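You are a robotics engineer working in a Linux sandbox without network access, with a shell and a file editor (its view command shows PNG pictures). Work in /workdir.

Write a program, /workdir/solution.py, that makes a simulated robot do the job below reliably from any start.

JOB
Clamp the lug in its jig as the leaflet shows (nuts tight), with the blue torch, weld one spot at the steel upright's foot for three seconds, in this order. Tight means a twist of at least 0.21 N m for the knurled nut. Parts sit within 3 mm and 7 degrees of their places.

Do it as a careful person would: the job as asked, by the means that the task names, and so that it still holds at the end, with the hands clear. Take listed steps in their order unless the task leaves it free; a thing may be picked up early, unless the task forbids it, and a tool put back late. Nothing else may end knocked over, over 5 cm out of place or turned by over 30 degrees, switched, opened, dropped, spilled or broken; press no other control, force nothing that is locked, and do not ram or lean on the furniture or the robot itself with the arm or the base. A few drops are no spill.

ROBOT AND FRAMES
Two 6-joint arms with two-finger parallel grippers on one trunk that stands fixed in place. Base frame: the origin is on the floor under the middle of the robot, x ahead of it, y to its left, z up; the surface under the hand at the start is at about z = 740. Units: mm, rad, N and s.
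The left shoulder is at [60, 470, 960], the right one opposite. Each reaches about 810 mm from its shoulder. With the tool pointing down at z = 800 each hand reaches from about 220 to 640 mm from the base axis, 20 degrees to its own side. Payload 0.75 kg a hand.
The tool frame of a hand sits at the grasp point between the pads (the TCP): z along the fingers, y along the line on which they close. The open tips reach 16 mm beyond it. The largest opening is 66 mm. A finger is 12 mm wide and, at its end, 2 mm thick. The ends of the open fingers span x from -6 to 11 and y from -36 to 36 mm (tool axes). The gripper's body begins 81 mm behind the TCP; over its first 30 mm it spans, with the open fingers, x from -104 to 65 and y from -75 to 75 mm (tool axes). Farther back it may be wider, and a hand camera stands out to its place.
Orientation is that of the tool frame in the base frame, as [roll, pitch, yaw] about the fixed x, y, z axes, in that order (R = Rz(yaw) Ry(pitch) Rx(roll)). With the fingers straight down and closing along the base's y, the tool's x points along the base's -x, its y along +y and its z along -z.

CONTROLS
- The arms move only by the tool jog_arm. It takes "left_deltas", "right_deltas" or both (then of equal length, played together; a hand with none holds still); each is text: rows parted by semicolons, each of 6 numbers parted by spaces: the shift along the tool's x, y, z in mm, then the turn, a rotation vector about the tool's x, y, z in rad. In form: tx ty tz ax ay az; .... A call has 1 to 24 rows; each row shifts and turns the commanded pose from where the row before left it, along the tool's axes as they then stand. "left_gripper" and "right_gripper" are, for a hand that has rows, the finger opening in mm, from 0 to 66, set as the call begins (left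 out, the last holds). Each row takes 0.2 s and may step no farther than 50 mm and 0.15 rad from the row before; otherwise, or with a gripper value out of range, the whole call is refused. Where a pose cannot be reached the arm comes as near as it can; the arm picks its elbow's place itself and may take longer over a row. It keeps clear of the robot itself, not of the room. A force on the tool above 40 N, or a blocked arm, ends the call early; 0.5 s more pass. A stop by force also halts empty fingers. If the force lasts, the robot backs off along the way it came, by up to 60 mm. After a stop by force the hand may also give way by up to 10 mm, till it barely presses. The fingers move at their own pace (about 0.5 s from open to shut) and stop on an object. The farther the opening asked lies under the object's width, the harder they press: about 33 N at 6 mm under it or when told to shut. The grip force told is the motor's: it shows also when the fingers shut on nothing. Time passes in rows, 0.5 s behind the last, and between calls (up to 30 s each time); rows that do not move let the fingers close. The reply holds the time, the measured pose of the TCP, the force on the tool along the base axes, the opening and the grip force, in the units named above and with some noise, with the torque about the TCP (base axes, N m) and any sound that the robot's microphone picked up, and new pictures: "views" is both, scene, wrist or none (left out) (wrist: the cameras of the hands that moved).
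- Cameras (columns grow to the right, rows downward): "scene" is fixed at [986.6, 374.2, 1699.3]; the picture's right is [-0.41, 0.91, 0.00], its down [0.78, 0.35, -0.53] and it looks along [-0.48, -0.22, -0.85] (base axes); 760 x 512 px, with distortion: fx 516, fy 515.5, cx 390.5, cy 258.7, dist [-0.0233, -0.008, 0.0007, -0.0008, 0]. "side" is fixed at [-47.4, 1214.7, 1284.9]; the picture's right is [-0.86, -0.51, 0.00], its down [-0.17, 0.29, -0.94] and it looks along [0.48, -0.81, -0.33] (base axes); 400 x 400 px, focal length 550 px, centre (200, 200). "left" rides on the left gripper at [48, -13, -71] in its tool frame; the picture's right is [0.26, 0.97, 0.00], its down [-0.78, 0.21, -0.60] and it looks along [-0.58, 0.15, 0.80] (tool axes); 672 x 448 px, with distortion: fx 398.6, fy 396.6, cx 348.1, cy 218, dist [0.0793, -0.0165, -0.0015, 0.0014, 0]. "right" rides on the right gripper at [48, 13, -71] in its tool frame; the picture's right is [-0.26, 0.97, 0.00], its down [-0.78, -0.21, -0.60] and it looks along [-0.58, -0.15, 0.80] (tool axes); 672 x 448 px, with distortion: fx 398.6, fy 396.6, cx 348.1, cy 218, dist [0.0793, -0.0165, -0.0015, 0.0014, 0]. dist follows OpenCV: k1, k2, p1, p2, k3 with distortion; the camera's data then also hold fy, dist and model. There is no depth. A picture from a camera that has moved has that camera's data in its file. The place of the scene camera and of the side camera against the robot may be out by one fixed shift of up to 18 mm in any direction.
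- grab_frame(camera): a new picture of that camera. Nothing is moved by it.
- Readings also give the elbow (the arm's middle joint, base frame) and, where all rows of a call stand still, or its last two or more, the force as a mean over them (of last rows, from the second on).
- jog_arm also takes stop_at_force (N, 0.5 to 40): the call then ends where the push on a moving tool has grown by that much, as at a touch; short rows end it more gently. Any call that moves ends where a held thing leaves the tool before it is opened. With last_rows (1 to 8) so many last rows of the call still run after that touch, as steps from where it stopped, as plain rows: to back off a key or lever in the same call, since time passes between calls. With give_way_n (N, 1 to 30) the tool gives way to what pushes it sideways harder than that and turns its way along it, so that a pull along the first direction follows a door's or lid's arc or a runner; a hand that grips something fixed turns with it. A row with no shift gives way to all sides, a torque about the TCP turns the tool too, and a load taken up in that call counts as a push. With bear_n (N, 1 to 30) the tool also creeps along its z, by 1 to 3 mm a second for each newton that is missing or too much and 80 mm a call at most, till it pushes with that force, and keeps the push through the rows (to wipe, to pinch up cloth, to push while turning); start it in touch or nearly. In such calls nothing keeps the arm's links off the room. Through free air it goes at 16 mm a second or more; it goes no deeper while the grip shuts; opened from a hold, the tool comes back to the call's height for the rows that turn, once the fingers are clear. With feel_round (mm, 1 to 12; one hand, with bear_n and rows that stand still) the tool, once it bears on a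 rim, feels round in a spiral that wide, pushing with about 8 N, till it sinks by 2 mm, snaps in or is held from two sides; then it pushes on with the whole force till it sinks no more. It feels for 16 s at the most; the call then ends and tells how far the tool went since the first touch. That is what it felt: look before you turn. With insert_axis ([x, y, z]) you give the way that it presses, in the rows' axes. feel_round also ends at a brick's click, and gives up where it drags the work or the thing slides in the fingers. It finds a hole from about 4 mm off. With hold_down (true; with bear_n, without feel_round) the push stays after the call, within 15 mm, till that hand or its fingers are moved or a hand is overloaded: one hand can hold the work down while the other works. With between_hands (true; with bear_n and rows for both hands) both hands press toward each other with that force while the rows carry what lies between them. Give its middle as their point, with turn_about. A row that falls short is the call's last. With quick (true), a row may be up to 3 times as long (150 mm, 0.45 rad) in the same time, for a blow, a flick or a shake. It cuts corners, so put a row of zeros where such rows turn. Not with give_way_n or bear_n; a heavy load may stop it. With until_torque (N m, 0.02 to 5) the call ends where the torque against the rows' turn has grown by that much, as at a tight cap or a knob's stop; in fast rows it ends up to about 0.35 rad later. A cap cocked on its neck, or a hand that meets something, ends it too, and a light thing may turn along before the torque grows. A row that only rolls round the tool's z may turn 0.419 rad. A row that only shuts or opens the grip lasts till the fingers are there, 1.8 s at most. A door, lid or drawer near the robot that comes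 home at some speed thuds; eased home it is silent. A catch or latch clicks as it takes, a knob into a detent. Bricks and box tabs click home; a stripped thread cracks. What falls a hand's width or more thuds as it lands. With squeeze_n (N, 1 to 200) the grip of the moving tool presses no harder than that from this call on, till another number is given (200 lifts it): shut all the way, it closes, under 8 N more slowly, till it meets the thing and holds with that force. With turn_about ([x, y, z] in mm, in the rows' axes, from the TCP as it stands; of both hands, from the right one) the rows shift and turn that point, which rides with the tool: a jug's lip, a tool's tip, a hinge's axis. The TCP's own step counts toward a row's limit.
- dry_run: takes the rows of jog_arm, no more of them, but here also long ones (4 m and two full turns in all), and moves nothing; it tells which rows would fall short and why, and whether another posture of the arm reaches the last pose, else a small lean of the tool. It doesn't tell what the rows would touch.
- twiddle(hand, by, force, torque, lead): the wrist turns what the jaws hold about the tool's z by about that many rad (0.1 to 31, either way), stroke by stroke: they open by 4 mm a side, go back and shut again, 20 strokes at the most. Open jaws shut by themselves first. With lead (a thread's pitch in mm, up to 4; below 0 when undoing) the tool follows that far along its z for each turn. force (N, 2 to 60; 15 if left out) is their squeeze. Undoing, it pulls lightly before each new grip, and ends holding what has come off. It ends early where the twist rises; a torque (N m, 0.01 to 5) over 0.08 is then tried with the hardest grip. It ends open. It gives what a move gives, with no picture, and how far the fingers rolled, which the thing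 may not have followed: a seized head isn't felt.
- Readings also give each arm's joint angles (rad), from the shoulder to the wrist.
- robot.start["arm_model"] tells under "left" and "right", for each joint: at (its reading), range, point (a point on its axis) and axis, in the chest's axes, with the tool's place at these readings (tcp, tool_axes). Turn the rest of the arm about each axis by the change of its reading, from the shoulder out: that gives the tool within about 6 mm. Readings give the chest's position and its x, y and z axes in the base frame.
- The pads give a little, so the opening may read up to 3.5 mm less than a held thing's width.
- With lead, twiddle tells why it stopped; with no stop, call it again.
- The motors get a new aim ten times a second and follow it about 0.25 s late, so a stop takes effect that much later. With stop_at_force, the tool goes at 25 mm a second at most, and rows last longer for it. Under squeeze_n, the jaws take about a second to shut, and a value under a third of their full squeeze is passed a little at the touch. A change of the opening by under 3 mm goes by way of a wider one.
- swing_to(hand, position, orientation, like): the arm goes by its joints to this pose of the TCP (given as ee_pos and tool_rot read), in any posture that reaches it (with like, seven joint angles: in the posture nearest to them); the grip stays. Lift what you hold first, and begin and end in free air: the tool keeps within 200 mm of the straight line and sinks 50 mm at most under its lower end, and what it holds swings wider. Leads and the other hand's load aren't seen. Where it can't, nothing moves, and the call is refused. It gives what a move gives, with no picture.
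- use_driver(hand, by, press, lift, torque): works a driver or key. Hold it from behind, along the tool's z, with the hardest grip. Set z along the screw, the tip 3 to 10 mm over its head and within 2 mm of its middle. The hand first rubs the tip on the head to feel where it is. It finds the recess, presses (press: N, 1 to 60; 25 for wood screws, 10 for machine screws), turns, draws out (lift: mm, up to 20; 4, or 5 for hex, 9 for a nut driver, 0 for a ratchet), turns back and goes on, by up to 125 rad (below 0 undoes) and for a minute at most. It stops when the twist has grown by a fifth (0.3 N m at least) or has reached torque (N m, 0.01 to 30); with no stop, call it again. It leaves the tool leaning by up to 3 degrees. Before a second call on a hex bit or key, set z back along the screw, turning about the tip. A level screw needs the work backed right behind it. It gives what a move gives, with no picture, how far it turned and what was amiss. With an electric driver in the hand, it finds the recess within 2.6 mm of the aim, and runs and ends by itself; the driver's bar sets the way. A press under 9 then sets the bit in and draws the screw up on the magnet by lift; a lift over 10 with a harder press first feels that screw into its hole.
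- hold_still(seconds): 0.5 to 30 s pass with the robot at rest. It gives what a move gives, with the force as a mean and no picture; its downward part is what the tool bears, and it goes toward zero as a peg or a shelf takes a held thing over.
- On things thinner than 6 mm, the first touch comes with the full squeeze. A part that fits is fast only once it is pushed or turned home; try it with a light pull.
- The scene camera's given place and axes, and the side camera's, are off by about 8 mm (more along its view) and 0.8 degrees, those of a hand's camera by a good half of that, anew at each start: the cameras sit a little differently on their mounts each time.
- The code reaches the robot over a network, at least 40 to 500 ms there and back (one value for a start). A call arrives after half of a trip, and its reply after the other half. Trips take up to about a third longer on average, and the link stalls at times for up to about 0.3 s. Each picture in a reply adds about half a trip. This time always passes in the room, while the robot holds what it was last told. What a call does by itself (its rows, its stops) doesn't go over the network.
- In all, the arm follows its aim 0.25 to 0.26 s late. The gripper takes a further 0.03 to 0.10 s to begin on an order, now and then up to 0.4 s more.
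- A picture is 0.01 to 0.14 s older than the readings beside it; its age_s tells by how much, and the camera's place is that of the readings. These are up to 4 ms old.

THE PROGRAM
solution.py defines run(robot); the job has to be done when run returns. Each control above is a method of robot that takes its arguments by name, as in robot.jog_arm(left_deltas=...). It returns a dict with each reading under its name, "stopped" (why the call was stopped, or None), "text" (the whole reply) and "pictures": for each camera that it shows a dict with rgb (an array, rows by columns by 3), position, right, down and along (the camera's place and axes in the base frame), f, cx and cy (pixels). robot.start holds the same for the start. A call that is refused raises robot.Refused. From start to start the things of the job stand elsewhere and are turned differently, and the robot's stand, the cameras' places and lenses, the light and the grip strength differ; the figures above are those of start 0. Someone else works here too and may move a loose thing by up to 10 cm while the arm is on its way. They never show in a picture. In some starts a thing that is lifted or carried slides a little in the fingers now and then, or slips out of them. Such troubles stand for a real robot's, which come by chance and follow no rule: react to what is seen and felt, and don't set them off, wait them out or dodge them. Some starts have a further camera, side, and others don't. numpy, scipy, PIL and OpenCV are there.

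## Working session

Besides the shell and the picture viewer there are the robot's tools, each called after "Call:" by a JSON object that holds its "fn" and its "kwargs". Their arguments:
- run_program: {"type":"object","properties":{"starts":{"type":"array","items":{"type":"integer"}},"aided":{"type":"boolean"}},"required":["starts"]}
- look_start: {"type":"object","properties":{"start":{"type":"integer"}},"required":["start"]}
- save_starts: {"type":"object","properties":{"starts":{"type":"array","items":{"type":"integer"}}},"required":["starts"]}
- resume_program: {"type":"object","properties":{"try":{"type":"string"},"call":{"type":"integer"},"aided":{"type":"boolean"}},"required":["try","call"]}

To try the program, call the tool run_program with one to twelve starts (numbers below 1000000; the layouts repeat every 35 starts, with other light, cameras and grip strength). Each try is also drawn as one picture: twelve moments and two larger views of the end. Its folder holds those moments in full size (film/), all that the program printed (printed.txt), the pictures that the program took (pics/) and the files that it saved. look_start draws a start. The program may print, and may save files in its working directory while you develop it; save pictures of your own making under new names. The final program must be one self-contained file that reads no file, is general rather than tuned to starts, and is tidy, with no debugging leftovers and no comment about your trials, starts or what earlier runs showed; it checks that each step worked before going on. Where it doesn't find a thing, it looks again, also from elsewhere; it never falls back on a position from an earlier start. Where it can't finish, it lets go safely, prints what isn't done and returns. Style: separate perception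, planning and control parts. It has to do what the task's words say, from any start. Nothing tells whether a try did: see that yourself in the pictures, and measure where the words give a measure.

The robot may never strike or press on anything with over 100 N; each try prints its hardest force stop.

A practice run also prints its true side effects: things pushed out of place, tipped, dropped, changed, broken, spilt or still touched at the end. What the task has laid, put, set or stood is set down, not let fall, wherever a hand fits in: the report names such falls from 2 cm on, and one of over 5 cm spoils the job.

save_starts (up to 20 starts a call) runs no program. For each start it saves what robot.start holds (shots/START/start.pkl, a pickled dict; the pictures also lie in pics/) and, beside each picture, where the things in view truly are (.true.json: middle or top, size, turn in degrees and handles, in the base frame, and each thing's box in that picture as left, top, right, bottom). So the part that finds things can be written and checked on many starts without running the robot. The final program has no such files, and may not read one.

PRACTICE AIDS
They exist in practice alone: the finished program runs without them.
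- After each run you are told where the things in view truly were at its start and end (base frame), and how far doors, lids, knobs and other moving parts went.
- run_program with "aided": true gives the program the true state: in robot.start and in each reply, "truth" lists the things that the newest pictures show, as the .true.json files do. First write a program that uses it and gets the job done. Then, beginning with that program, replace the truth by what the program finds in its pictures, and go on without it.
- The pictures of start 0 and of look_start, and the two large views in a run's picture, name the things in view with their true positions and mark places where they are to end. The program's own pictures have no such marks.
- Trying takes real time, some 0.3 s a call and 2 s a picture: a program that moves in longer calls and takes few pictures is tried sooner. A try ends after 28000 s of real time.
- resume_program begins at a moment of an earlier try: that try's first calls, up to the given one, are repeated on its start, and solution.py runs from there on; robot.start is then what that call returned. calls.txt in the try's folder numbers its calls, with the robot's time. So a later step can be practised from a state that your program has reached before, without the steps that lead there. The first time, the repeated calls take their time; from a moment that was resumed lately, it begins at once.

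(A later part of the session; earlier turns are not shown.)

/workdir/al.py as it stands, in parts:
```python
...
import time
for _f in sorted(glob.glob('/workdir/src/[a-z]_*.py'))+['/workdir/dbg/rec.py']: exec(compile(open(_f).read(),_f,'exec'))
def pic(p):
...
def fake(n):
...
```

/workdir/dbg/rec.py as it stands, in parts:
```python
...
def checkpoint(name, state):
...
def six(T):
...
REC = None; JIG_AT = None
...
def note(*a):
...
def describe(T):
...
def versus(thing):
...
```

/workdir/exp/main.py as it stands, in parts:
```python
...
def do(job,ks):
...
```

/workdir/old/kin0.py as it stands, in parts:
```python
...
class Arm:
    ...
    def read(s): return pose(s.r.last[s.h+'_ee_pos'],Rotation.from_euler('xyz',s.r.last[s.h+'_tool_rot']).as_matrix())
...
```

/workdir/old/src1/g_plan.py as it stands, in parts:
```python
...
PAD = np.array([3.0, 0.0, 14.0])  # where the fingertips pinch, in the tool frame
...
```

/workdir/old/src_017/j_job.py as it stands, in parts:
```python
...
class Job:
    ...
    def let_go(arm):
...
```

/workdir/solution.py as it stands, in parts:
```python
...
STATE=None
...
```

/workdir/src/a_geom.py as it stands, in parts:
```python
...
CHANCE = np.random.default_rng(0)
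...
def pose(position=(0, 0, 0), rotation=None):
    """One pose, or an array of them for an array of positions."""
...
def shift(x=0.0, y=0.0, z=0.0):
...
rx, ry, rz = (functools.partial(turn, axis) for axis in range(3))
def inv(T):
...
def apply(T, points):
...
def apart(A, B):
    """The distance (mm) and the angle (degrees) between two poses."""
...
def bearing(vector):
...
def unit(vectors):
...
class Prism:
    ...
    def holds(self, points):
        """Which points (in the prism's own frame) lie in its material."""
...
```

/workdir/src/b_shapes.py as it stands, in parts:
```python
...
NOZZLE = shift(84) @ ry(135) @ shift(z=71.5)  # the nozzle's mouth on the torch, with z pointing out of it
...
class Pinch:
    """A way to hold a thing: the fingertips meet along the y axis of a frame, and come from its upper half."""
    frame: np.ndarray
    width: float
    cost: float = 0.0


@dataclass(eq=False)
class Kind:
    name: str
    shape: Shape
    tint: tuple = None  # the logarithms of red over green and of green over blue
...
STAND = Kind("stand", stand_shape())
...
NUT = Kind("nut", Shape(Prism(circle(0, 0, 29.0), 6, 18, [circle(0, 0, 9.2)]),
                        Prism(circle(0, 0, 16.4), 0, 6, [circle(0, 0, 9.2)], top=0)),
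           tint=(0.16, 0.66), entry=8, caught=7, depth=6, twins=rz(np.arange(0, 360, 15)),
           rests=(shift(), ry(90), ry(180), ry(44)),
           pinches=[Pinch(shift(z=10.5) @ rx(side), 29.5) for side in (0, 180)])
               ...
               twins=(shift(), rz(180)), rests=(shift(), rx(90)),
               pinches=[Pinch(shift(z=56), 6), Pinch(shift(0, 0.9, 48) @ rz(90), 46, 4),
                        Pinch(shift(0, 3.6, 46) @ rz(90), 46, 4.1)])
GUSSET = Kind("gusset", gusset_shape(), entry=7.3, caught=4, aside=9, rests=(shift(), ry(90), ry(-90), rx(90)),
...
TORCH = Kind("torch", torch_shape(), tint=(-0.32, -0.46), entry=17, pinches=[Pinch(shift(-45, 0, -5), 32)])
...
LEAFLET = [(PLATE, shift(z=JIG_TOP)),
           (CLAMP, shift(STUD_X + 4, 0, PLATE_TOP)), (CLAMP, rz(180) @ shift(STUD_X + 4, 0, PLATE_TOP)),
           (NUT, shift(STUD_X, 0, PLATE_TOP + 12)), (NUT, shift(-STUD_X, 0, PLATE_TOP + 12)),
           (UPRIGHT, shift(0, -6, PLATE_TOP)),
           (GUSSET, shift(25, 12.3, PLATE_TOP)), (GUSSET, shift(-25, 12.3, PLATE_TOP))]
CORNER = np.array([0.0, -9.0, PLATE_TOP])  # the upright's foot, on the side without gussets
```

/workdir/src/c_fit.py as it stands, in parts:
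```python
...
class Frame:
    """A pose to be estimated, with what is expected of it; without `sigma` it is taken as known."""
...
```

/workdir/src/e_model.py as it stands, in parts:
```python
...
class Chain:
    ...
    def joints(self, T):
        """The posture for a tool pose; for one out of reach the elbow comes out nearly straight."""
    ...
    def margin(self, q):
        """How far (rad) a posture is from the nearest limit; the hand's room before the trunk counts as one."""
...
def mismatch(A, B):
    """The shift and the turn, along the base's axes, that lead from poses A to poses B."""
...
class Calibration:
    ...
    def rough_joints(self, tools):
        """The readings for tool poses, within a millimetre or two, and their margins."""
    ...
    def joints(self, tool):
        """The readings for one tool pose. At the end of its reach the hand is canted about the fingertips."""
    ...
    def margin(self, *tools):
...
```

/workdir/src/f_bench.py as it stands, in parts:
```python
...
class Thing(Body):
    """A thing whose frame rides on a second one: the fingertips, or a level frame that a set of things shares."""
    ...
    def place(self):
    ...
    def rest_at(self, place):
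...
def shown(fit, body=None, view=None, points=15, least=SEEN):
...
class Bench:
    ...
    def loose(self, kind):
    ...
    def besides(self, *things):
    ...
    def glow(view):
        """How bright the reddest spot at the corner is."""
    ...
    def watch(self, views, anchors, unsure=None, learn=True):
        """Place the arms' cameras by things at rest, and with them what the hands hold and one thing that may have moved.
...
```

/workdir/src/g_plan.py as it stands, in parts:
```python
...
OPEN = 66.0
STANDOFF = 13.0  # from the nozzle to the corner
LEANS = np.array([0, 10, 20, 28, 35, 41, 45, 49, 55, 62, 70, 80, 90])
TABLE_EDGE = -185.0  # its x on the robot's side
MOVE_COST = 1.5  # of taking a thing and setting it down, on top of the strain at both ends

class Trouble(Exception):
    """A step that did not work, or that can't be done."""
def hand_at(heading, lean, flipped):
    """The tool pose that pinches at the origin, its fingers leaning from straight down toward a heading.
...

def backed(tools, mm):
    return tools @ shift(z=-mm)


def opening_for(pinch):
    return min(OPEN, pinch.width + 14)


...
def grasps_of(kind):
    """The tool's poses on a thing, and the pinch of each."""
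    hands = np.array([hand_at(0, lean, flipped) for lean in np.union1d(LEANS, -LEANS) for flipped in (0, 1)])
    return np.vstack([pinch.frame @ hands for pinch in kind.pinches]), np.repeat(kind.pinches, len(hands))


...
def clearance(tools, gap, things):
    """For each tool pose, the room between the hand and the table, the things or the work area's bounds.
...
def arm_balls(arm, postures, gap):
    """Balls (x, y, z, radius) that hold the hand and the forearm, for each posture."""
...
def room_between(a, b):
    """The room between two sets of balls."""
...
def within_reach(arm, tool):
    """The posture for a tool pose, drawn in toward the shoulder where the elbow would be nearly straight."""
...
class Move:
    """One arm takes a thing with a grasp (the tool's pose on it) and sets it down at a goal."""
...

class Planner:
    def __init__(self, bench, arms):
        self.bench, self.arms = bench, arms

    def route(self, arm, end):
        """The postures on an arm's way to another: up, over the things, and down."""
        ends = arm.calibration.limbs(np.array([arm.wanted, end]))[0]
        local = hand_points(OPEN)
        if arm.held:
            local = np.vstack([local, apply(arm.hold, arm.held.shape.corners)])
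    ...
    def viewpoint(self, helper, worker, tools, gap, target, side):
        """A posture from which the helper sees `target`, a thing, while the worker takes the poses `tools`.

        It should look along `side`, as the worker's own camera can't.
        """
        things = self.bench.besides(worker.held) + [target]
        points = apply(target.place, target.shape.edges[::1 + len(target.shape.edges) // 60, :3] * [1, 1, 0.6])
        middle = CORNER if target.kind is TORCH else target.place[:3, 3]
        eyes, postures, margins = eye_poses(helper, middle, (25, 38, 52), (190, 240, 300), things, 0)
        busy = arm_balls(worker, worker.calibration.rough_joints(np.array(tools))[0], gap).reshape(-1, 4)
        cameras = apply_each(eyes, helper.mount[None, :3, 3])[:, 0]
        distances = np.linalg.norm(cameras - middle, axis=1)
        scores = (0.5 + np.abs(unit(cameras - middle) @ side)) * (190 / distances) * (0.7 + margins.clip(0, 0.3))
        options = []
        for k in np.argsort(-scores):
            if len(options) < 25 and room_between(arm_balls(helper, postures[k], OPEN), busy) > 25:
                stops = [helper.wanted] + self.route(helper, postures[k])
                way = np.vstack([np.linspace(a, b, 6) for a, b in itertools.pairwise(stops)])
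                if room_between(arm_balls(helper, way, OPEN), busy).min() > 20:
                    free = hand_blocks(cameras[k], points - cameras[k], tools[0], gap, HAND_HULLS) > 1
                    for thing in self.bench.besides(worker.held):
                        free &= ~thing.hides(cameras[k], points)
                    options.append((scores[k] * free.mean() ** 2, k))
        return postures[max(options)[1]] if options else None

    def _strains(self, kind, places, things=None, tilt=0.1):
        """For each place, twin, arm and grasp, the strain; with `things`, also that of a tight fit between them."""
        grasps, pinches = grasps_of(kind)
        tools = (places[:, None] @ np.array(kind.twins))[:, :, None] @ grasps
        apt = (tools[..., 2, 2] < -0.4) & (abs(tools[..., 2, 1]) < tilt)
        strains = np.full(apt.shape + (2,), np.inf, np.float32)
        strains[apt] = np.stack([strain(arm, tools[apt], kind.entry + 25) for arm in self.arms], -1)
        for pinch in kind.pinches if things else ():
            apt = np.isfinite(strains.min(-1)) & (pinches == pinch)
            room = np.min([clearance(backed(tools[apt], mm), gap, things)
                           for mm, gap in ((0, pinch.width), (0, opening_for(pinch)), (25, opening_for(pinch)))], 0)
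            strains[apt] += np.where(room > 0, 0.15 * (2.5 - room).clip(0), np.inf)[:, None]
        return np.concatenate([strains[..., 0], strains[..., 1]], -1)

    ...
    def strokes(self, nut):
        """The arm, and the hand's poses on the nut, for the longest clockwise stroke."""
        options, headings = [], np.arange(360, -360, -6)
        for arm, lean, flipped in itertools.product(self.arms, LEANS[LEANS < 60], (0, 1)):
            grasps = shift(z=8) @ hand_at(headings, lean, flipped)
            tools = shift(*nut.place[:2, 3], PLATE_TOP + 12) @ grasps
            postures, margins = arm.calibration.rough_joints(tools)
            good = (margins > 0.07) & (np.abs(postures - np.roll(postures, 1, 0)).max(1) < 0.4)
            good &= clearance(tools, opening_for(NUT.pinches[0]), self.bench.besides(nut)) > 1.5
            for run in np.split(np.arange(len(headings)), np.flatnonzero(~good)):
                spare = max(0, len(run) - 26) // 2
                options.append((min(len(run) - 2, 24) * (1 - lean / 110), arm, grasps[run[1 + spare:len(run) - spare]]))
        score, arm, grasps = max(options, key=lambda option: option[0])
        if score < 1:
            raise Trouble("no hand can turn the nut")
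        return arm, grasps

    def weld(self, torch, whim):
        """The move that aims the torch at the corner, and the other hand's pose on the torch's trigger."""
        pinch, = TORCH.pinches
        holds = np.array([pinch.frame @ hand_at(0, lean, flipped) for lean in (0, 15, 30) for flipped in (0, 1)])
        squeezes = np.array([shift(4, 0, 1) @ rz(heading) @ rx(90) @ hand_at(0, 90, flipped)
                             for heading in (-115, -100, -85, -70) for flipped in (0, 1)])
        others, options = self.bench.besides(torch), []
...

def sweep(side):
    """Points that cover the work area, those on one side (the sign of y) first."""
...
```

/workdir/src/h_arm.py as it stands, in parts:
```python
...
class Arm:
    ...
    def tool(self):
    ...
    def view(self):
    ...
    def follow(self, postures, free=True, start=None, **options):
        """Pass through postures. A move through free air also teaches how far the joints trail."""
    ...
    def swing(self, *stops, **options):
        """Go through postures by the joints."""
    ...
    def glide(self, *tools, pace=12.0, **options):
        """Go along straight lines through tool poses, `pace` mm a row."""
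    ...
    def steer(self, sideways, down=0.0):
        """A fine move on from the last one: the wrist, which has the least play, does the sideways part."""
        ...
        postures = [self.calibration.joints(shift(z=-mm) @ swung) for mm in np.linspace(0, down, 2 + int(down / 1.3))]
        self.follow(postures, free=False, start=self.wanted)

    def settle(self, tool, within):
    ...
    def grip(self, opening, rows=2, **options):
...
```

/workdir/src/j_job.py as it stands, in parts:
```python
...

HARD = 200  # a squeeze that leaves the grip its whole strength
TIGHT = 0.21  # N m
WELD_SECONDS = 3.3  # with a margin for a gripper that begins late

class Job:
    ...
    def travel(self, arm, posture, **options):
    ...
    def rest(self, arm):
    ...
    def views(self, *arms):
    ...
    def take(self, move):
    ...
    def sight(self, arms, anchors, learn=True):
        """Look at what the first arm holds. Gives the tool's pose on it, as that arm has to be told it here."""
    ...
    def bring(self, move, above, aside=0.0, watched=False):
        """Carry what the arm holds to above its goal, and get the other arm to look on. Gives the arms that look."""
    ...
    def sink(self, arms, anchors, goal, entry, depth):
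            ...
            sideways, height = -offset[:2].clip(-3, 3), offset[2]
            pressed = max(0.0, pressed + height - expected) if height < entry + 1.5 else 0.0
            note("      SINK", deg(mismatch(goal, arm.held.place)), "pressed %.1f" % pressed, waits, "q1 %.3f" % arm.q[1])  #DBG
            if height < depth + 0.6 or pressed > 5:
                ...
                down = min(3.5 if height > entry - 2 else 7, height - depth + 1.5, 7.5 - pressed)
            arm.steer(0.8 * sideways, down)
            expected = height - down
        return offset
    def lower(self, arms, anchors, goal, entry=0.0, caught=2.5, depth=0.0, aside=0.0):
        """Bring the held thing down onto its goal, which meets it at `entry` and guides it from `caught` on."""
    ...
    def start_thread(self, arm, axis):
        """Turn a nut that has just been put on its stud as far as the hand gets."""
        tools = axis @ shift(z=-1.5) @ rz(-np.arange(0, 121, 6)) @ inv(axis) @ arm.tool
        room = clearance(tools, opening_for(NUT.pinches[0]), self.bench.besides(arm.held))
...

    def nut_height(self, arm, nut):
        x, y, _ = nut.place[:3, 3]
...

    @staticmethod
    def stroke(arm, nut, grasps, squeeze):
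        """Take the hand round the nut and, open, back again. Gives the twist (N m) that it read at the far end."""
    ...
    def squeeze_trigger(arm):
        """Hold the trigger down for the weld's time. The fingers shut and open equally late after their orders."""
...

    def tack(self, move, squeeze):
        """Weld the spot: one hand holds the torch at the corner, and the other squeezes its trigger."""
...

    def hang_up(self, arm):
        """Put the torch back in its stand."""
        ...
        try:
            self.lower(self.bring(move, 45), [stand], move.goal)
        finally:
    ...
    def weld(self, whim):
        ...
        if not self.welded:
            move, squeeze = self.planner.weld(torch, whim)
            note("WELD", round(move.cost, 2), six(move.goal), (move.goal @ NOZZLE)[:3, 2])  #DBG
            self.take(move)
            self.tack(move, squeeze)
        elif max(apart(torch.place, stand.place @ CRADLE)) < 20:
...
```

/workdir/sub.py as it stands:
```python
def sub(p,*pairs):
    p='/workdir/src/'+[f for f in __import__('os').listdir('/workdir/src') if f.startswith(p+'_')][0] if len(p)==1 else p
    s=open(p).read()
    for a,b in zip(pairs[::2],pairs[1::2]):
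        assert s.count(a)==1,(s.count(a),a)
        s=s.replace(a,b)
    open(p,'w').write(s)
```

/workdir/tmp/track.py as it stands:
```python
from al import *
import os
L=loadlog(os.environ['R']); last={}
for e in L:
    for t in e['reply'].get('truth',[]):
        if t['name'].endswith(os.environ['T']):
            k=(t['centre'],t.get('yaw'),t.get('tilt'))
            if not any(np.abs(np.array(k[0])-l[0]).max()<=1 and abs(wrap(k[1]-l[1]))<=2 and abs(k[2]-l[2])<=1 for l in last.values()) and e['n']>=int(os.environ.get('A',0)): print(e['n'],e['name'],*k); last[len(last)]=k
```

```bash
cd /workdir; cp -r src src_bak_028; cat > tmp/e.py <<'EOF'
from sub import sub
import re
sub('b','''    cost: float = 0.0


@dataclass(eq=False)
class Kind''','''    cost: float = 0.0
    spare: float = 14.0  # how much wider the fingers come
    lean: float = 90.0  # how far they may lean about that axis


@dataclass(eq=False)
class Kind''',
'''               pinches=[Pinch(shift(z=56), 6), Pinch(shift(0, 0.9, 48) @ rz(90), 46, 4),
                        Pinch(shift(0, 3.6, 46) @ rz(90), 46, 4.1)])''',
'''               pinches=[Pinch(shift(z=56), 6)]  # lying flat, it is taken with one finger in its eye
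               + [Pinch(shift(z=43.2) @ ry(a) @ shift(13.9, 2.6) @ rx(-90) @ rz(90), 15.3, 4, 10, 28) for a in (-21, 201)])''')
s=open('src/g_plan.py').read()
a=s.index('    def weld(self, torch, whim):'); b=s.index('def sweep(side)')
s=s[:a]+'''    def _weld_at(self, place, torch, holder, holds):
        """The easiest way for the hands to work the torch at a place: its move, and the pose on its trigger."""
        other, (pinch,) = self.arms[holder is self.arms[0]], TORCH.pinches
        holding, squeezing = place @ holds, place @ SQUEEZES
        reach = np.minimum(holder.calibration.margin(holding, shift(0, -25, 25) @ holding)[:, None],
                           other.calibration.margin(squeezing, backed(squeezing, 70)))
        if not np.any(reach > 0.05):
            return Move(np.inf), None
        balls = [arm_balls(arm, arm.calibration.rough_joints(tools)[0], gap)
                 for arm, tools, gap in ((holder, holding, pinch.width), (other, squeezing, OPEN))]
        room = np.minimum(room_between(balls[0][:, None], balls[1][None]) / 14,
                          clearance(squeezing, OPEN, self.bench.besides(torch)) / 25)
        ease = np.minimum(reach / 0.25, room).clip(None, 1)
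        costs = np.where(ease > 0.2, 1 - ease + 0.1 * SQUEEZES[:, 0, 0] + abs(SQUEEZES[:, 1, 1]), np.inf)
        i, j = np.unravel_index(costs.argmin(), costs.shape)
        return Move(costs[i, j], holder, torch, holds[i], pinch, place), SQUEEZES[j]

    def weld(self, torch, whim=0.0):
        """The move that aims the torch at the corner, and the other hand's pose on the torch's trigger.

        A torch that is in a hand already keeps its grasp and, as far as it can, its attitude.
        """
        places, costs = weld_places()
        holders = {arm: inv(arm.hold)[None] for arm in self.arms if arm.held is torch}
        if holders:
            costs = 0.3 * costs + 2 * np.linalg.norm(mismatch(torch.place, places)[:, 3:], axis=1)
        else:
            holders = {arm: HOLDS[arm.calibration.margin(torch.place @ HOLDS) > 0.08] for arm in self.arms}
        costs = costs + CHANCE.uniform(0, whim, len(costs))
        chosen = Move(np.inf), None
        for k, holder in itertools.product(np.argsort(costs), holders):
            if costs[k] < chosen[0].cost and len(holders[holder]):
                move, squeeze = self._weld_at(places[k], torch, holder, holders[holder])
                move.cost += costs[k]
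                chosen = min(chosen, (move, squeeze), key=lambda option: option[0].cost)
        if chosen[0].cost == np.inf:
            raise Trouble("the hands can't work the torch at the corner")
        return chosen


'''+s[b:]
s=s.replace('''class Planner:
''','''def weld_places():
    """The torch's poses with its nozzle pointing into the corner, and how awkward each is.

    The farther a torch is both swung and rolled, the more it tends to turn in the fingers.
    """
    yaws, pitches, rolls = np.mgrid[20:161:5, -5:31:5, -50:51:5].reshape(3, -1)
    places = rz(yaws) @ ry(pitches) @ rx(rolls) @ pose(-NOZZLE[:3, 3])
    aims = places[:, :3, :3] @ NOZZLE[:3, 2]
    places = pose(CORNER - STANDOFF * unit(aims + unit([0, 1, -1]))) @ places
    along, across = abs(aims[:, 0]), abs(bearing(aims.T[1:]) + 45)
    costs = 0.4 * along + 0.012 * across + abs((90 - yaws) * np.sin(np.radians(rolls))) / 25
    apt = (along < 0.5) & (across < 14)
    return places[apt], costs[apt]


class Planner:
''')
s=s.replace('''def backed(tools, mm):''','''# The tool's poses on the torch: of the hand that holds it, and of the one that squeezes its trigger from the side.
HOLDS = np.array([TORCH.pinches[0].frame @ hand_at(0, lean, flipped) for lean in (0, 15, 30) for flipped in (0, 1)])
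SQUEEZES = np.array([shift(4, 0, 1) @ rx(cant) @ rz(heading) @ rx(90) @ hand_at(0, 90, flipped)
                     for heading in range(-130, -69, 15) for cant in (0, 6, 12) for flipped in (0, 1)])


def backed(tools, mm):''')
open('src/g_plan.py','w').write(s)
sub('g','min(OPEN, pinch.width + 14)','min(OPEN, pinch.width + pinch.spare)',
'''    hands = np.array([hand_at(0, lean, flipped) for lean in np.union1d(LEANS, -LEANS) for flipped in (0, 1)])
    return np.vstack([pinch.frame @ hands for pinch in kind.pinches]), np.repeat(kind.pinches, len(hands))
''','''    grasps = [(pinch.frame @ hand_at(0, lean, flipped), pinch) for pinch in kind.pinches
              for lean in np.union1d(LEANS, -LEANS) if abs(lean) <= pinch.lean for flipped in (0, 1)]
    return [np.array(column) for column in zip(*grasps)]
''','middle = CORNER if target.kind is TORCH else target.place[:3, 3]','middle = target.place[:3, 3]','things=None, tilt=0.1)','things=None, tilt=0.37)')
sub('h','''        self.follow(postures, free=False, start=self.wanted)''','''        return self.follow(postures, free=False, start=self.wanted)''')
s=open('src/j_job.py').read()
a=s.index('    def nut_height('); b=s.index('    @staticmethod\n    def squeeze_trigger')
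s=s[:a]+'''    def nut_height(self, arm, nut, seat):
        """Measure how high a nut on its stud is above its seat."""
        x, y, _ = nut.place[:3, 3]
        if not shown(self.bench.watch(self.views(arm), self.bench.fixed, nut), nut):
            raise Trouble("the nut does not show on its stud")
        nut.rest_at(shift(x, y, max(nut.place[2, 3], seat[2, 3])))
        return nut.place[2, 3] - seat[2, 3]

    @staticmethod
    def stroke(arm, nut, grasps, squeeze, legs=1):
        """Take the hand round the nut and, open, back again. Gives the twist (N m) that it read after each leg."""
        arm.settle(nut.place @ grasps[0], 1.5)
        postures, twists = [arm.calibration.joints(nut.place @ grasp) for grasp in grasps], []
        if squeeze:
            arm.grip(0, rows=3, squeeze_n=squeeze)
        for leg in np.array_split(postures[1:], legs):
            arm.follow(leg, free=not squeeze)
            twists.append((arm.moment + np.cross(arm.force, arm.tool[:3, :3] @ PAD) / 1000)[2])
        gap = arm.gap
        note("stroke %s at %.2f gap %.1f" % (squeeze, nut.place[2, 3] - 40, arm.gap), "twist", np.array(twists), "grip", REC.last[arm.hand + "_finger_force"], versus(nut))  #DBG
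        arm.follow(postures[-1:] * 2 + postures[::-1], opening=opening_for(NUT.pinches[0]))
        if gap < NUT.pinches[0].width - 6:
            raise Trouble("the fingers slipped off the nut")
        return np.array(twists)

    def run_down(self, arm, nut, seat, grasps):
        """Turn a nut with long strokes, a good way farther than it seems to need. The light grip slips once it is down."""
        advance = PITCH * STROKE_STEP * (len(grasps) - 1) / 360
        x, y, _ = nut.place[:3, 3]
        heights = np.arange(self.nut_height(arm, nut, seat), -2, -advance)
        arm.glide(nut.place @ grasps[0], pace=3)
        for height in heights:
            nut.rest_at(shift(x, y, seat[2, 3] + max(0, height)))
            self.stroke(arm, nut, grasps, LIGHT)
        if self.nut_height(arm, nut, seat) > 2:
            raise Trouble("the nut does not run down its stud")

    def tighten(self, arm, nut, grasps):
        """Turn a nut with short, hard strokes, till several of them have met more twist than is asked for."""
        grasps = grasps[max(0, len(grasps) // 2 - 2):][:5]
        stroke = functools.partial(self.stroke, arm, nut, grasps, legs=len(grasps) - 1)
        idle, firm = (stroke(0) + stroke(0)) / 2, 0
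        for _ in range(24):
            firm += max(stroke(HARD) - idle) > TIGHT
            if firm == 4:
                break
        if not firm:
            raise Trouble("the nut does not get tight")

    def screw_down(self, nut, seat):
        self.at_work = nut
        nut.rest_at(shift(*seat[:2, 3], nut.place[2, 3]))
        arm, grasps = self.planner.strokes(nut)
        note("STROKES", arm.hand, len(grasps), describe(grasps[0]), describe(grasps[-1]))  #DBG
        self.rest(self.other(arm))
        self.travel(arm, within_reach(arm, shift(z=45) @ nut.place @ grasps[0]), opening=opening_for(NUT.pinches[0]))
        arm.glide(shift(z=22) @ nut.place @ grasps[0], pace=6)
        self.run_down(arm, nut, seat, grasps)
        checkpoint("run_down", self)  #DBG
        self.tighten(arm, nut, grasps)
        arm.let_go()

    # ---- The weld

    def aim(self, arms, goal):
        """Shift the torch by sight till its nozzle is where it is in the goal."""
        arm, torch = arms[0], arms[0].held
        for mm in (12, 5, 1.5, 0, 0, 0):
            self.sight(arms, self.bench.fixed)
            note("nozzle", apply(arm.held.place, NOZZLE[:3, 3]) - CORNER, "turned %.1f" % apart(torch.place, goal)[1])  #DBG
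            if apart(torch.place, goal)[1] > 12:
                raise Trouble("the torch turns in the fingers")
            miss = mismatch(torch.place @ NOZZLE, goal @ NOZZLE)[:3]
            if np.all(abs(miss) < (4, 2, 2)):
                break
            arm.glide(pose(miss + (0, -mm, mm)) @ arm.tool, pace=2)

'''+s[b:]
a=s.index('    def tack('); b=s.index('    def hang_up')
s=s[:a]+'''    def tack(self, move):
        """Weld the spot: one hand holds the torch at the corner, and the other squeezes its trigger."""
        arm, other, torch = move.arm, self.other(move.arm), move.thing
        self.bring(move, 85, -40)
        for height in (50, 25):
            self.sight([arm], self.bench.fixed)
            note("pivot", six(move.grasp @ arm.hold))  #DBG
            move, squeeze = self.planner.weld(torch)
            note("WELD again", round(move.cost, 2), ypr(move.goal), (move.goal @ NOZZLE)[:3, 2], squeeze[:3, 1:3].T.ravel())  #DBG
            arm.glide(shift(0, -25, height) @ move.goal @ move.grasp, pace=5)
        self.travel(other, within_reach(other, backed(move.goal @ squeeze, 110)), opening=OPEN)
        lookout = other.wanted
        try:
            self.aim([arm, other], move.goal)
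            before = self.bench.glow(other.view())
            for distance in (45, 0):
                other.glide(backed(torch.place @ squeeze, distance), pace=6)
                self.sight([arm, other], self.bench.fixed)
            other.settle(torch.place @ squeeze, 1)
            note("nozzle", apply(arm.held.place, NOZZLE[:3, 3]) - CORNER)  #DBG
            checkpoint("aimed", self)  #DBG
            if abs(np.linalg.norm((torch.place @ NOZZLE)[:3, 3] - CORNER) - STANDOFF) > 5.5:
                raise Trouble("the nozzle is not at the corner")
            self.welded = self.squeeze_trigger(other)
            if not self.welded:
                raise Trouble("the trigger did not go down")
        finally:
            if other.wanted is not lookout:
                other.glide(backed(other.tool, 70), free=False)
                other.swing(lookout)
            after = self.bench.glow(other.view())
            self.rest(other)
        note("glow", before, after)  #DBG
        if after < before + 15:
            print("The trigger was held down at the corner, but no glowing bead was seen.")
        arm.glide(shift(0, -20, 40) @ arm.tool)

'''+s[b:]
open('src/j_job.py','w').write(s)
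sub('j','''HARD = 200  # a squeeze that leaves the grip its whole strength
TIGHT = 0.21  # N m
''','''LIGHT, HARD = 8, 200  # squeezes in N; the hard one leaves the grip its whole strength
TIGHT = 0.21  # N m
PITCH = 1.25  # of the studs' thread
''','''            pressed = max(0.0, pressed + height - expected) if height < entry + 1.5 else 0.0
''','''            pressed = pressed + height - expected if height < entry + 1.5 else 0.0
            pressed = max(0.0, pressed, (arm.tool - arm.calibration.tool(arm.wanted))[2, 3] - 3)
''','''            arm.steer(0.8 * sideways, down)
''','''            if arm.steer(0.8 * sideways, down):
                break
''','self.lower(self.bring(move, 45), [stand], move.goal)','self.lower(self.bring(move, 45, watched=True), [stand], move.goal, caught=8, depth=2)',
'''            move, squeeze = self.planner.weld(torch, whim)
            note("WELD", round(move.cost, 2), six(move.goal), (move.goal @ NOZZLE)[:3, 2])  #DBG
            self.take(move)
            self.tack(move, squeeze)''','''            move, _ = self.planner.weld(torch, whim)
            note("WELD", round(move.cost, 2), ypr(move.goal), (move.goal @ NOZZLE)[:3, 2], describe(move.grasp))  #DBG
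            self.take(move)
            self.tack(move)''')
sub('g','''MOVE_COST = 1.5 ''','''STROKE_STEP = 6  # degrees between the poses of a hand that turns a nut
MOVE_COST = 1.5 ''','np.arange(360, -360, -6)','np.arange(360, -360, -STROKE_STEP)')
sub('j','np.arange(0, 121, 6)','np.arange(0, 121, STROKE_STEP)')
open('dbg/rec.py','a').write("def ypr(T): return Rotation.from_matrix(T[:3, :3]).as_euler('ZYX', degrees=True).round()\n")
EOF
python3 - < tmp/e.py
cat > tmp/w2.py <<'EOF'
from al import *
for n in (34,15,2,0,3,14,19):
    b,P,J=fake(n); torch,=b.loose(TORCH)
    b.things=[b.jig]+[Thing(k,Frame(s)) for k,s in LEAFLET]+b.loose(STAND)
    t=time.time(); m,sq=P.weld(torch); print(n,J,'%.2f'%m.cost,m.arm.hand,ypr(m.goal),(m.goal@NOZZLE)[:3,2],describe(m.grasp),sq[:3,:3].T.ravel(),'%.1fs'%(time.time()-t))
    for piv in (0,10,25,-10):
        arm=m.arm; arm.held=torch; arm.hold=inv(m.grasp)@m.pinch.frame@ry(piv)@inv(m.pinch.frame); torch.rest_at(m.goal@m.grasp@arm.hold)
        try: t=time.time(); m2,sq=P.weld(torch); print('    ',piv,ypr(torch.place),'%.2f'%m2.cost,ypr(m2.goal),sq[:3,1:3].T.ravel(),'%.1fs'%(time.time()-t))
        except Trouble as e: print(piv,e)
EOF
python3 - < tmp/w2.py
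```

```text
34 [445.  20. 740.] 0.28 right [80. 10. 20.] [-0.14  0.61 -0.78] head 0 lean 15 camz -0.3 [-0.98  0.17  0.02 -0.    0.1  -0.99 -0.17 -0.98 -0.1 ] 0.9s
     0 [80. 10. 20.] 0.09 [80. 10. 20.] [-0.    0.1  -0.99 -0.17 -0.98 -0.1 ] 0.0s
     10 [84. 19. 21.] 0.26 [85. 15. 20.] [-0.    0.1  -0.99 -0.17 -0.98 -0.1 ] 0.0s
     25 [90. 33. 24.] 0.75 [85. 15. 20.] [-0.    0.1  -0.99 -0.17 -0.98 -0.1 ] 0.0s
     -10 [77.  1. 20.] 0.26 [75.  0. 20.] [-0.    0.1  -0.99 -0.17 -0.98 -0.1 ] 0.0s
15 [445. -30. 740.] 0.52 right [75. 15. 15.] [-0.05  0.54 -0.84] head 0 lean 15 camz -0.3 [-0.98  0.17  0.04 -0.    0.21 -0.98 -0.17 -0.96 -0.2 ] 1.5s
     0 [75. 15. 15.] 0.30 [75. 15. 15.] [-0.    0.21 -0.98 -0.17 -0.96 -0.2 ] 0.0s
     10 [78. 25. 16.] 0.63 [75. 20. 25.] [-0.    0.1  -0.99 -0.17 -0.98 -0.1 ] 0.1s
     25 [83. 39. 19.] 1.02 [75. 20. 25.] [-0.    0.1  -0.99 -0.17 -0.98 -0.1 ] 0.1s
     -10 [72.  5. 15.] 0.52 [70. 10. 15.] [-0.    0.21 -0.98 -0.17 -0.96 -0.2 ] 0.2s
2 [445. -80. 740.] 0.96 right [65. 15. 15.] [ 0.05  0.54 -0.84] head 0 lean 15 camz -0.3 [-0.98  0.17  0.04 -0.    0.21 -0.98 -0.17 -0.96 -0.2 ] 1.4s
     0 [65. 15. 15.] 0.66 [65. 15. 15.] [-0.    0.21 -0.98 -0.17 -0.96 -0.2 ] 0.1s
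     10 [68. 25. 16.] 1.01 [65. 15. 15.] [-0.    0.21 -0.98 -0.17 -0.96 -0.2 ] 0.2s
     25 [73. 39. 19.] 1.47 [70. 20. 25.] [-0.    0.   -1.   -0.17 -0.98  0.  ] 0.4s
     -10 [62.  5. 15.] 1.01 [65. 15. 15.] [-0.    0.21 -0.98 -0.17 -0.96 -0.2 ] 0.4s
0 [495.  20. 740.] 0.38 right [80. 15. 25.] [-0.2   0.56 -0.8 ] head 0 lean 30 camz -0.5 [-0.98  0.17  0.02 -0.    0.1  -0.99 -0.17 -0.98 -0.1 ] 1.2s
     0 [80. 15. 25.] 0.12 [80. 15. 25.] [-0.    0.1  -0.99 -0.17 -0.98 -0.1 ] 0.0s
     10 [85. 24. 27.] 0.47 [80. 15. 25.] [-0.    0.1  -0.99 -0.17 -0.98 -0.1 ] 0.0s
     25 [93. 37. 31.] 0.81 [85. 20. 35.] [-0.    0.   -1.   -0.17 -0.98  0.  ] 0.0s
     -10 [76.  6. 24.] 0.33 [75.  5. 25.] [-0.    0.   -1.   -0.17 -0.98  0.  ] 0.1s
3 [495. -30. 740.] 0.69 right [60. 15. 15.] [ 0.09  0.53 -0.84] head 0 lean 15 camz 0.3 [-1.   -0.09 -0.01 -0.    0.1  -0.99  0.09 -0.99 -0.1 ] 1.4s
     0 [60. 15. 15.] 0.34 [60. 15. 15.] [-0.    0.1  -0.99  0.09 -0.99 -0.1 ] 0.0s
     10 [63. 25. 16.] 0.69 [60. 15. 15.] [-0.    0.1  -0.99  0.09 -0.99 -0.1 ] 0.1s
     25 [68. 39. 19.] 1.09 [60. 20. 25.] [-0.   -0.   -1.    0.09 -1.    0.  ] 0.2s
     -10 [57.  5. 15.] 0.75 [60. 15. 20.] [-0.   -0.   -1.    0.09 -1.    0.  ] 0.5s
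14 [545.  20. 740.] 0.54 right [65. 20. 25.] [-0.08  0.53 -0.84] head 0 lean 30 camz -0.5 [-1.   -0.09  0.   -0.   -0.   -1.    0.09 -1.    0.  ] 1.4s
     0 [65. 20. 25.] 0.11 [65. 20. 25.] [-0.   -0.   -1.    0.09 -1.    0.  ] 0.0s
     10 [70. 29. 27.] 0.46 [65. 20. 25.] [-0.   -0.   -1.    0.09 -1.    0.  ] 0.0s
     25 [79. 42. 32.] 0.99 [65. 20. 25.] [-0.   -0.   -1.    0.09 -1.    0.  ] 0.1s
     -10 [61. 11. 24.] 0.48 [60. 15. 25.] [-0.   -0.   -1.    0.09 -1.    0.  ] 0.1s
19 [545. -80. 740.] 1.58 right [30. 10. 20.] [ 0.38  0.5  -0.78] head 0 lean 15 camz -0.3 [-0.98  0.17  0.04 -0.    0.21 -0.98 -0.17 -0.96 -0.2 ] 1.2s
     0 [30. 10. 20.] 0.79 [30. 10. 20.] [-0.    0.21 -0.98 -0.17 -0.96 -0.2 ] 0.1s
     10 [34. 19. 21.] 1.08 [35. 15. 25.] [-0.    0.1  -0.99 -0.17 -0.98 -0.1 ] 0.3s
     25 [40. 33. 24.] 1.28 [40. 25. 30.] [-0.    0.   -1.   -0.17 -0.98  0.  ] 0.2s
     -10 [27.  1. 20.] 0.90 [25.  5. 20.] [-0.    0.21 -0.98 -0.17 -0.96 -0.2 ] 0.1s
```

```bash
cd /workdir; cat > exp/m_3.py <<'EOF'

_full=body
def body(job):
    if STATE: do(job,[0,5])
    else: _full(job)
EOF
python3 build.py exp/m_3.py 021:10 147
```

```text
runs/021_start10/state_0147_recovered.pkl
2255 lines
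```

Call:
{"fn": "resume_program", "kwargs": {"try": "021_start10", "call": 147, "aided": true}}

```text
start 10: the program ran to its end; ended at 829 s after 208 calls; force stops 0; side effects: none; picture: runs/028_start10/film.png
truly, at the start (base frame, mm): slotted plate middle [511.0, 381.0, 764.0], turned -117.0 degrees; steel upright middle [623.0, 391.0, 785.0], turned -27.0 degrees; gusset middle [597.0, 337.0, 771.0], turned -117.0 degrees; strap clamp middle [490.0, 146.0, 746.0], turned -47.0 degrees; gusset middle [569.0, 284.0, 771.0], turned -117.0 degrees; strap clamp middle [656.0, 155.0, 746.0], turned 14.0 degrees; knurled nut middle [343.0, -355.0, 749.0], turned 151.0 degrees; knurled nut middle [357.0, -493.0, 749.0], turned -8.0 degrees; blue torch middle [515.0, -311.0, 796.0], turned -90.0 degrees; blue torch trigger middle [515.0, -310.0, 835.0], slid to -0.0 (shut 0.0, open 5.0); slotted board middle [556.0, 359.0, 750.0], turned -117.0 degrees
truly, at the end (base frame, mm): slotted plate middle [495.0, -30.0, 764.0], turned 0.0 degrees; steel upright middle [465.0, -28.0, 771.0], turned -23.0 degrees; gusset middle [597.0, 338.0, 771.0], turned -117.0 degrees; strap clamp middle [490.0, 146.0, 746.0], turned -47.0 degrees; gusset middle [569.0, 284.0, 771.0], turned -117.0 degrees; strap clamp middle [656.0, 155.0, 746.0], turned 14.0 degrees; knurled nut middle [343.0, -355.0, 749.0], turned 151.0 degrees; knurled nut middle [357.0, -493.0, 749.0], turned -8.0 degrees; blue torch middle [515.0, -311.0, 796.0], turned -90.0 degrees; blue torch trigger middle [515.0, -310.0, 835.0], slid to -0.0 (shut 0.0, open 5.0); slotted board middle [556.0, 359.0, 750.0], turned -117.0 degrees; leaflet middle [874.0, 173.0, 873.0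], turned -86.0 degrees; blue torch hose middle [669.0, -461.0, 756.0]
truly, parts that move: blue torch trigger slides from 0 (shut) to 5 (open) mm: -0 at the start, -0 to -0 on the way, -0 at the end; tack welder switch turns from 0 (shut) to 90 (open) degrees: 90 at the start, 90 to 90 on the way, 90 at the end
   return self.follow(postures, **options)
           ~~~~~~~~~~~^^^^^^^^^^^^^^^^^^^^^
  File "solution.py", line 1620, in follow
    stopped = self._jog(commands + commands[-1:], **options)
  File "solution.py", line 1588, in _jog
    raise Trouble(f"the {thing.kind.name} slipped out of the fingers")
<run_path>.Trouble: the upright slipped out of the fingers
calls 355 pics 37 wait 302 total 341
```

```bash
cd /workdir; ls runs | tail -2; W=200 ./pr 028:10 | head -70
```

```text
027_start34
028_start10
147 MOVE upright left final 8.0 pinch 2 head -85 lean 41 camz -0.7 -> head -101 lean 64 camz 0.8
150 locate upright [-14.94 13.52 33.83 12.66 130.25 105.35] moved [0.11 -1.77 0.26 0.42 -0.08 0.45] 0.89 139 0.89 139 TRUE [-7. 42. 28.] -15.0 102
152 locate upright [-14.63 13.84 34.14 12.57 130.18 104.93] moved [0.31 0.32 0.31 -0.22 -0.25 -0.17] 0.91 247 0.91 247 TRUE [-7. 42. 28.] -15.0 102
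161 gripped 15.2 [-0.18 0.25 0.34 0.03 -0.11 -0.2]
== checkpoint taken call 162 t=18
163 HEARD thud
163 STOP left stopped in row 8 (left hand): the held thing left the tool; the commanded pose is now the measured one []
164 TROUBLE the upright slipped out of the fingers
== checkpoint trouble call 164 t=20
176 choose upright [5.47 34.95 73.86 26.02 -19.38 -4.44] [0.73 153, 0.12 186, 0.19 201] [-5.8 -2.7 -4.2 -4.3 -4.3 -2. -2.9 -3.4 -3.8 -3.2 -2.9] TRUE [-26. -4. 31.] -4.0 90
180 choose upright [-28.74 -32.54 26.89 5.35 122.93 127.62] [0.87 144] [5.6 1.7 2.9 1.3 1.3 1.6 0.2 1.3 0.8 3.3] TRUE [-26. -4. 31.] -4.0 90
188 choose upright [-28.43 -32.68 30.38 4.34 125.27 124.63] [0.76 235, 0.83 223, 0.88 193] [4.6 10.7 2.7 1.2 0.3 2.6 2.2 0.4 -1.2 -1.9 0.1] TRUE [-26. -4. 31.] -4.0 90
== checkpoint recovered call 188 t=68
188 MOVE upright left final 8.6 pinch 2 head -73 lean 28 camz 0.5 -> head -101 lean 64 camz -0.8
192 locate upright [-28.6 -31.97 29.27 4.42 125.36 124.52] moved [-0.17 0.71 -1.1 -0.09 0.04 -0.04] 0.85 151 0.85 151 TRUE [-26. -4. 31.] -4.0 90
194 locate upright [-28.55 -31.84 30.28 4.41 125.46 124.5] moved [0.04 0.13 1. -0.05 0.04 0.05] 0.89 201 0.89 201 TRUE [-26. -4. 31.] -4.0 90
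202 gripped 15.0 [-1.1 0.04 0.69 -0.07 -0.06 -0.14]
203 STOP left stopped in row 4 (left hand): the held thing left the tool; the commanded pose is now the measured one []
204 TROUBLE the upright slipped out of the fingers
== checkpoint trouble call 204 t=92
217 choose upright [-30.1 -33.44 30.25 7.43 123.71 123.24] [0.76 234, 0.84 224, 0.88 185] [6.2 10.7 0.9 -1.1 -0.4 0.3 -1.7 -1.2 0.1 -1. -1.9] TRUE [-26. -5. 31.] -7.0 90
== checkpoint recovered call 217 t=117
217 MOVE upright left final 9.0 pinch 2 head -76 lean 28 camz 0.5 -> head -101 lean 64 camz -0.8
220 locate upright [-30.61 -33. 29.46 7.63 123.75 123.07] moved [-0.51 0.43 -0.79 -0.09 0.04 -0.15] 0.87 148 0.87 148 TRUE [-26. -5. 31.] -7.0 90
222 locate upright [-30.39 -32.48 30.11 7.64 123.78 123.08] moved [0.22 0.52 0.65 -0.01 0.03 0.02] 0.90 196 0.90 196 TRUE [-26. -5. 31.] -7.0 90
234 gripped 0.0 [-1.49 0.62 0.84 -0.08 -0.31 -0.18]
234 TROUBLE the fingers missed the upright
== checkpoint trouble call 234 t=142
247 choose upright [-30.64 -32.66 30.39 11.78 121.53 121.] [0.76 230, 0.80 216, 0.87 193] [10.2 10.3 1.9 1.2 -1.8 1.4 -1. -0.1 -0.7 -1.4 0.5] TRUE [-24. -4. 31.] -11.0 90
== checkpoint recovered call 247 t=165
247 MOVE upright left final 9.3 pinch 2 head -80 lean 28 camz 0.5 -> head -101 lean 64 camz -0.8
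250 locate upright [-30.98 -32.05 29.71 11.98 121.52 120.81] moved [-0.33 0.61 -0.68 -0.08 0.02 -0.18] 0.88 147 0.88 147 TRUE [-24. -4. 31.] -11.0 90
252 locate upright [-30.65 -31.81 30.25 11.83 121.57 120.89] moved [0.33 0.24 0.54 0.01 -0.02 0.13] 0.88 198 0.88 198 TRUE [-24. -4. 31.] -11.0 90
260 gripped 15.3 [-1.14 -0.37 0.83 -0.14 -0.35 -0.04]
261 STOP left stopped in row 4 (left hand): the held thing left the tool; the commanded pose is now the measured one []
262 TROUBLE the upright slipped out of the fingers
== checkpoint trouble call 262 t=191
275 choose upright [-32.9 -26.74 30.09 17.38 118.27 117.98] [0.75 234, 0.80 214, 0.84 175] [-1.6 9.9 3. 3.1 2.6 0.8 0.5 -1.6 -0.5 1.9 -1.2] TRUE [-24. 1. 31.] -17.0 90
== checkpoint recovered call 275 t=218
275 MOVE upright left final 9.0 pinch 2 head -86 lean 28 camz 0.5 -> head -101 lean 64 camz -0.8
278 locate upright [-33.38 -26.37 29.41 17.49 118.37 117.86] moved [-0.48 0.37 -0.68 -0.1 0.07 -0.05] 0.87 152 0.87 152 TRUE [-24. 1. 31.] -17.0 90
280 locate upright [-32.67 -25.89 30.31 17.31 118.33 117.92] moved [0.71 0.48 0.9 0.03 -0.1 0.08] 0.88 208 0.88 208 TRUE [-24. 1. 31.] -17.0 90
290 STOP left stopped in row 2 (left hand): the held thing left the tool; the commanded pose is now the measured one []
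291 gripped 0.0 [-1.85 0.19 0.25 -0.16 -0.27 0.1]
291 TROUBLE the fingers missed the upright
== checkpoint trouble call 291 t=246
304 choose upright [-35.97 -26.89 30.22 17.19 118.5 118.22] [0.75 234, 0.78 224, 0.90 189] [9.9 10.3 -0.3 8.2 0.9 1. -0.5 -1.4 1.8 -1.4 -1.7] TRUE [-27. 1. 31.] -17.0 90
== checkpoint recovered call 304 t=270
304 MOVE upright left final 9.4 pinch 2 head -86 lean 28 camz 0.5 -> head -101 lean 64 camz -0.8
307 locate upright [-36.28 -26.19 29.22 17.19 118.68 118.19] moved [-0.3 0.71 -1.01 -0.09 0.08 0.08] 0.85 152 0.85 152 TRUE [-27. 1. 31.] -17.0 90
309 locate upright [-36.11 -25.86 30. 17.07 118.58 118.16] moved [0.16 0.33 0.78 0.01 -0.13 -0.02] 0.88 202 0.88 202 TRUE [-27. 1. 31.] -17.0 90
321 gripped 15.6 [-1.09 -0.09 0.75 -0.1 -0.16 -0.09]
322 STOP left stopped in row 6 (left hand): the held thing left the tool; the commanded pose is now the measured one []
323 TROUBLE the upright slipped out of the fingers
== checkpoint trouble call 323 t=298
336 choose upright [-39.73 -23.96 30.13 20.55 116.34 116.29] [0.75 233, 0.80 199, 0.89 177] [0.8 10.1 3.2 -1.7 -1.8 -1.6 -2.7 -0.3 -0.5 -0.7 -1.9] TRUE [-29. 3. 31.] -20.0 90
== checkpoint recovered call 336 t=318
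336 MOVE upright left final 9.4 pinch 2 head -89 lean 28 camz 0.5 -> head -101 lean 64 camz -0.8
339 locate upright [-40.07 -23.35 29.61 20.56 116.48 116.15] moved [-0.34 0.61 -0.52 -0.13 0.02 -0.] 0.86 154 0.86 154 TRUE [-29. 3. 31.] -20.0 90
341 locate upright [-40.08 -23.25 30.32 20.39 116.54 116.13] moved [-0.01 0.1 0.71 -0.05 -0.07 0.08] 0.86 203 0.86 203 TRUE [-29. 3. 31.] -20.0 90
353 gripped 13.0 [-1.24 -0.03 0.28 -0.17 -0.21 0.19]
354 STOP left stopped in row 5 (left hand): the held thing left the tool; the commanded pose is now the measured one []
355 TROUBLE the upright slipped out of the fingers
== checkpoint trouble call 355 t=341
Traceback (most recent call last):
 File "solution.py", line 2248, in run
 try: body(begin(r))
 File "solution.py", line 2254, in body
 if STATE: do(job,[0,5])
 File "solution.py", line 2241, in do
```

```bash
cd /workdir; ls runs/028_start10 | head -80 | tr '\n' ' '; python3 tile.py 028:10 2 1 v0152a_upright v0194a_upright; R=028:10 T="steel upright" A=194 python3 - < tmp/track.py | head -20
```

```text
calls.txt film film.png log.pkl pics printed.txt solution.py state_0162_taken.pkl state_0164_trouble.pkl state_0188_recovered.pkl state_0204_trouble.pkl state_0217_recovered.pkl state_0234_trouble.pkl state_0247_recovered.pkl state_0262_trouble.pkl state_0275_recovered.pkl state_0291_trouble.pkl state_0304_recovered.pkl state_0323_trouble.pkl state_0336_recovered.pkl state_0355_trouble.pkl v0150a_upright.png v0152a_upright.png v0176a_upright.png v0176b_upright.png v0176c_upright.png v0180a_upright.png v0188a_upright.png v0188b_upright.png v0188c_upright.png v0192a_upright.png v0194a_upright.png v0217a_upright.png v0217b_upright.png v0217c_upright.png v0220a_upright.png v0222a_upright.png v0247a_upright.png v0247b_upright.png v0247c_upright.png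 v0250a_upright.png v0252a_upright.png v0275a_upright.png v0275b_upright.png v0275c_upright.png v0278a_upright.png v0280a_upright.png v0304a_upright.png v0304b_upright.png v0304c_upright.png v0307a_upright.png v0309a_upright.png v0336a_upright.png v0336b_upright.png v0336c_upright.png v0339a_upright.png v0341a_upright.png 194 grab_frame [469.0, -34.0, 771.0] -4.0 90
202 jog_arm [469.0, -32.0, 771.0] -8.0 90
203 jog_arm [469.0, -36.0, 771.0] -7.0 90
234 jog_arm [471.0, -35.0, 771.0] -13.0 90
260 jog_arm [469.0, -31.0, 771.0] -15.0 90
264 jog_arm [471.0, -30.0, 771.0] -18.0 90
290 jog_arm [471.0, -30.0, 771.0] -21.0 90
294 jog_arm [468.0, -29.0, 771.0] -17.0 90
315 jog_arm [469.0, -31.0, 771.0] -18.0 90
321 jog_arm [468.0, -28.0, 771.0] -22.0 90
322 jog_arm [466.0, -28.0, 771.0] -21.0 90
```

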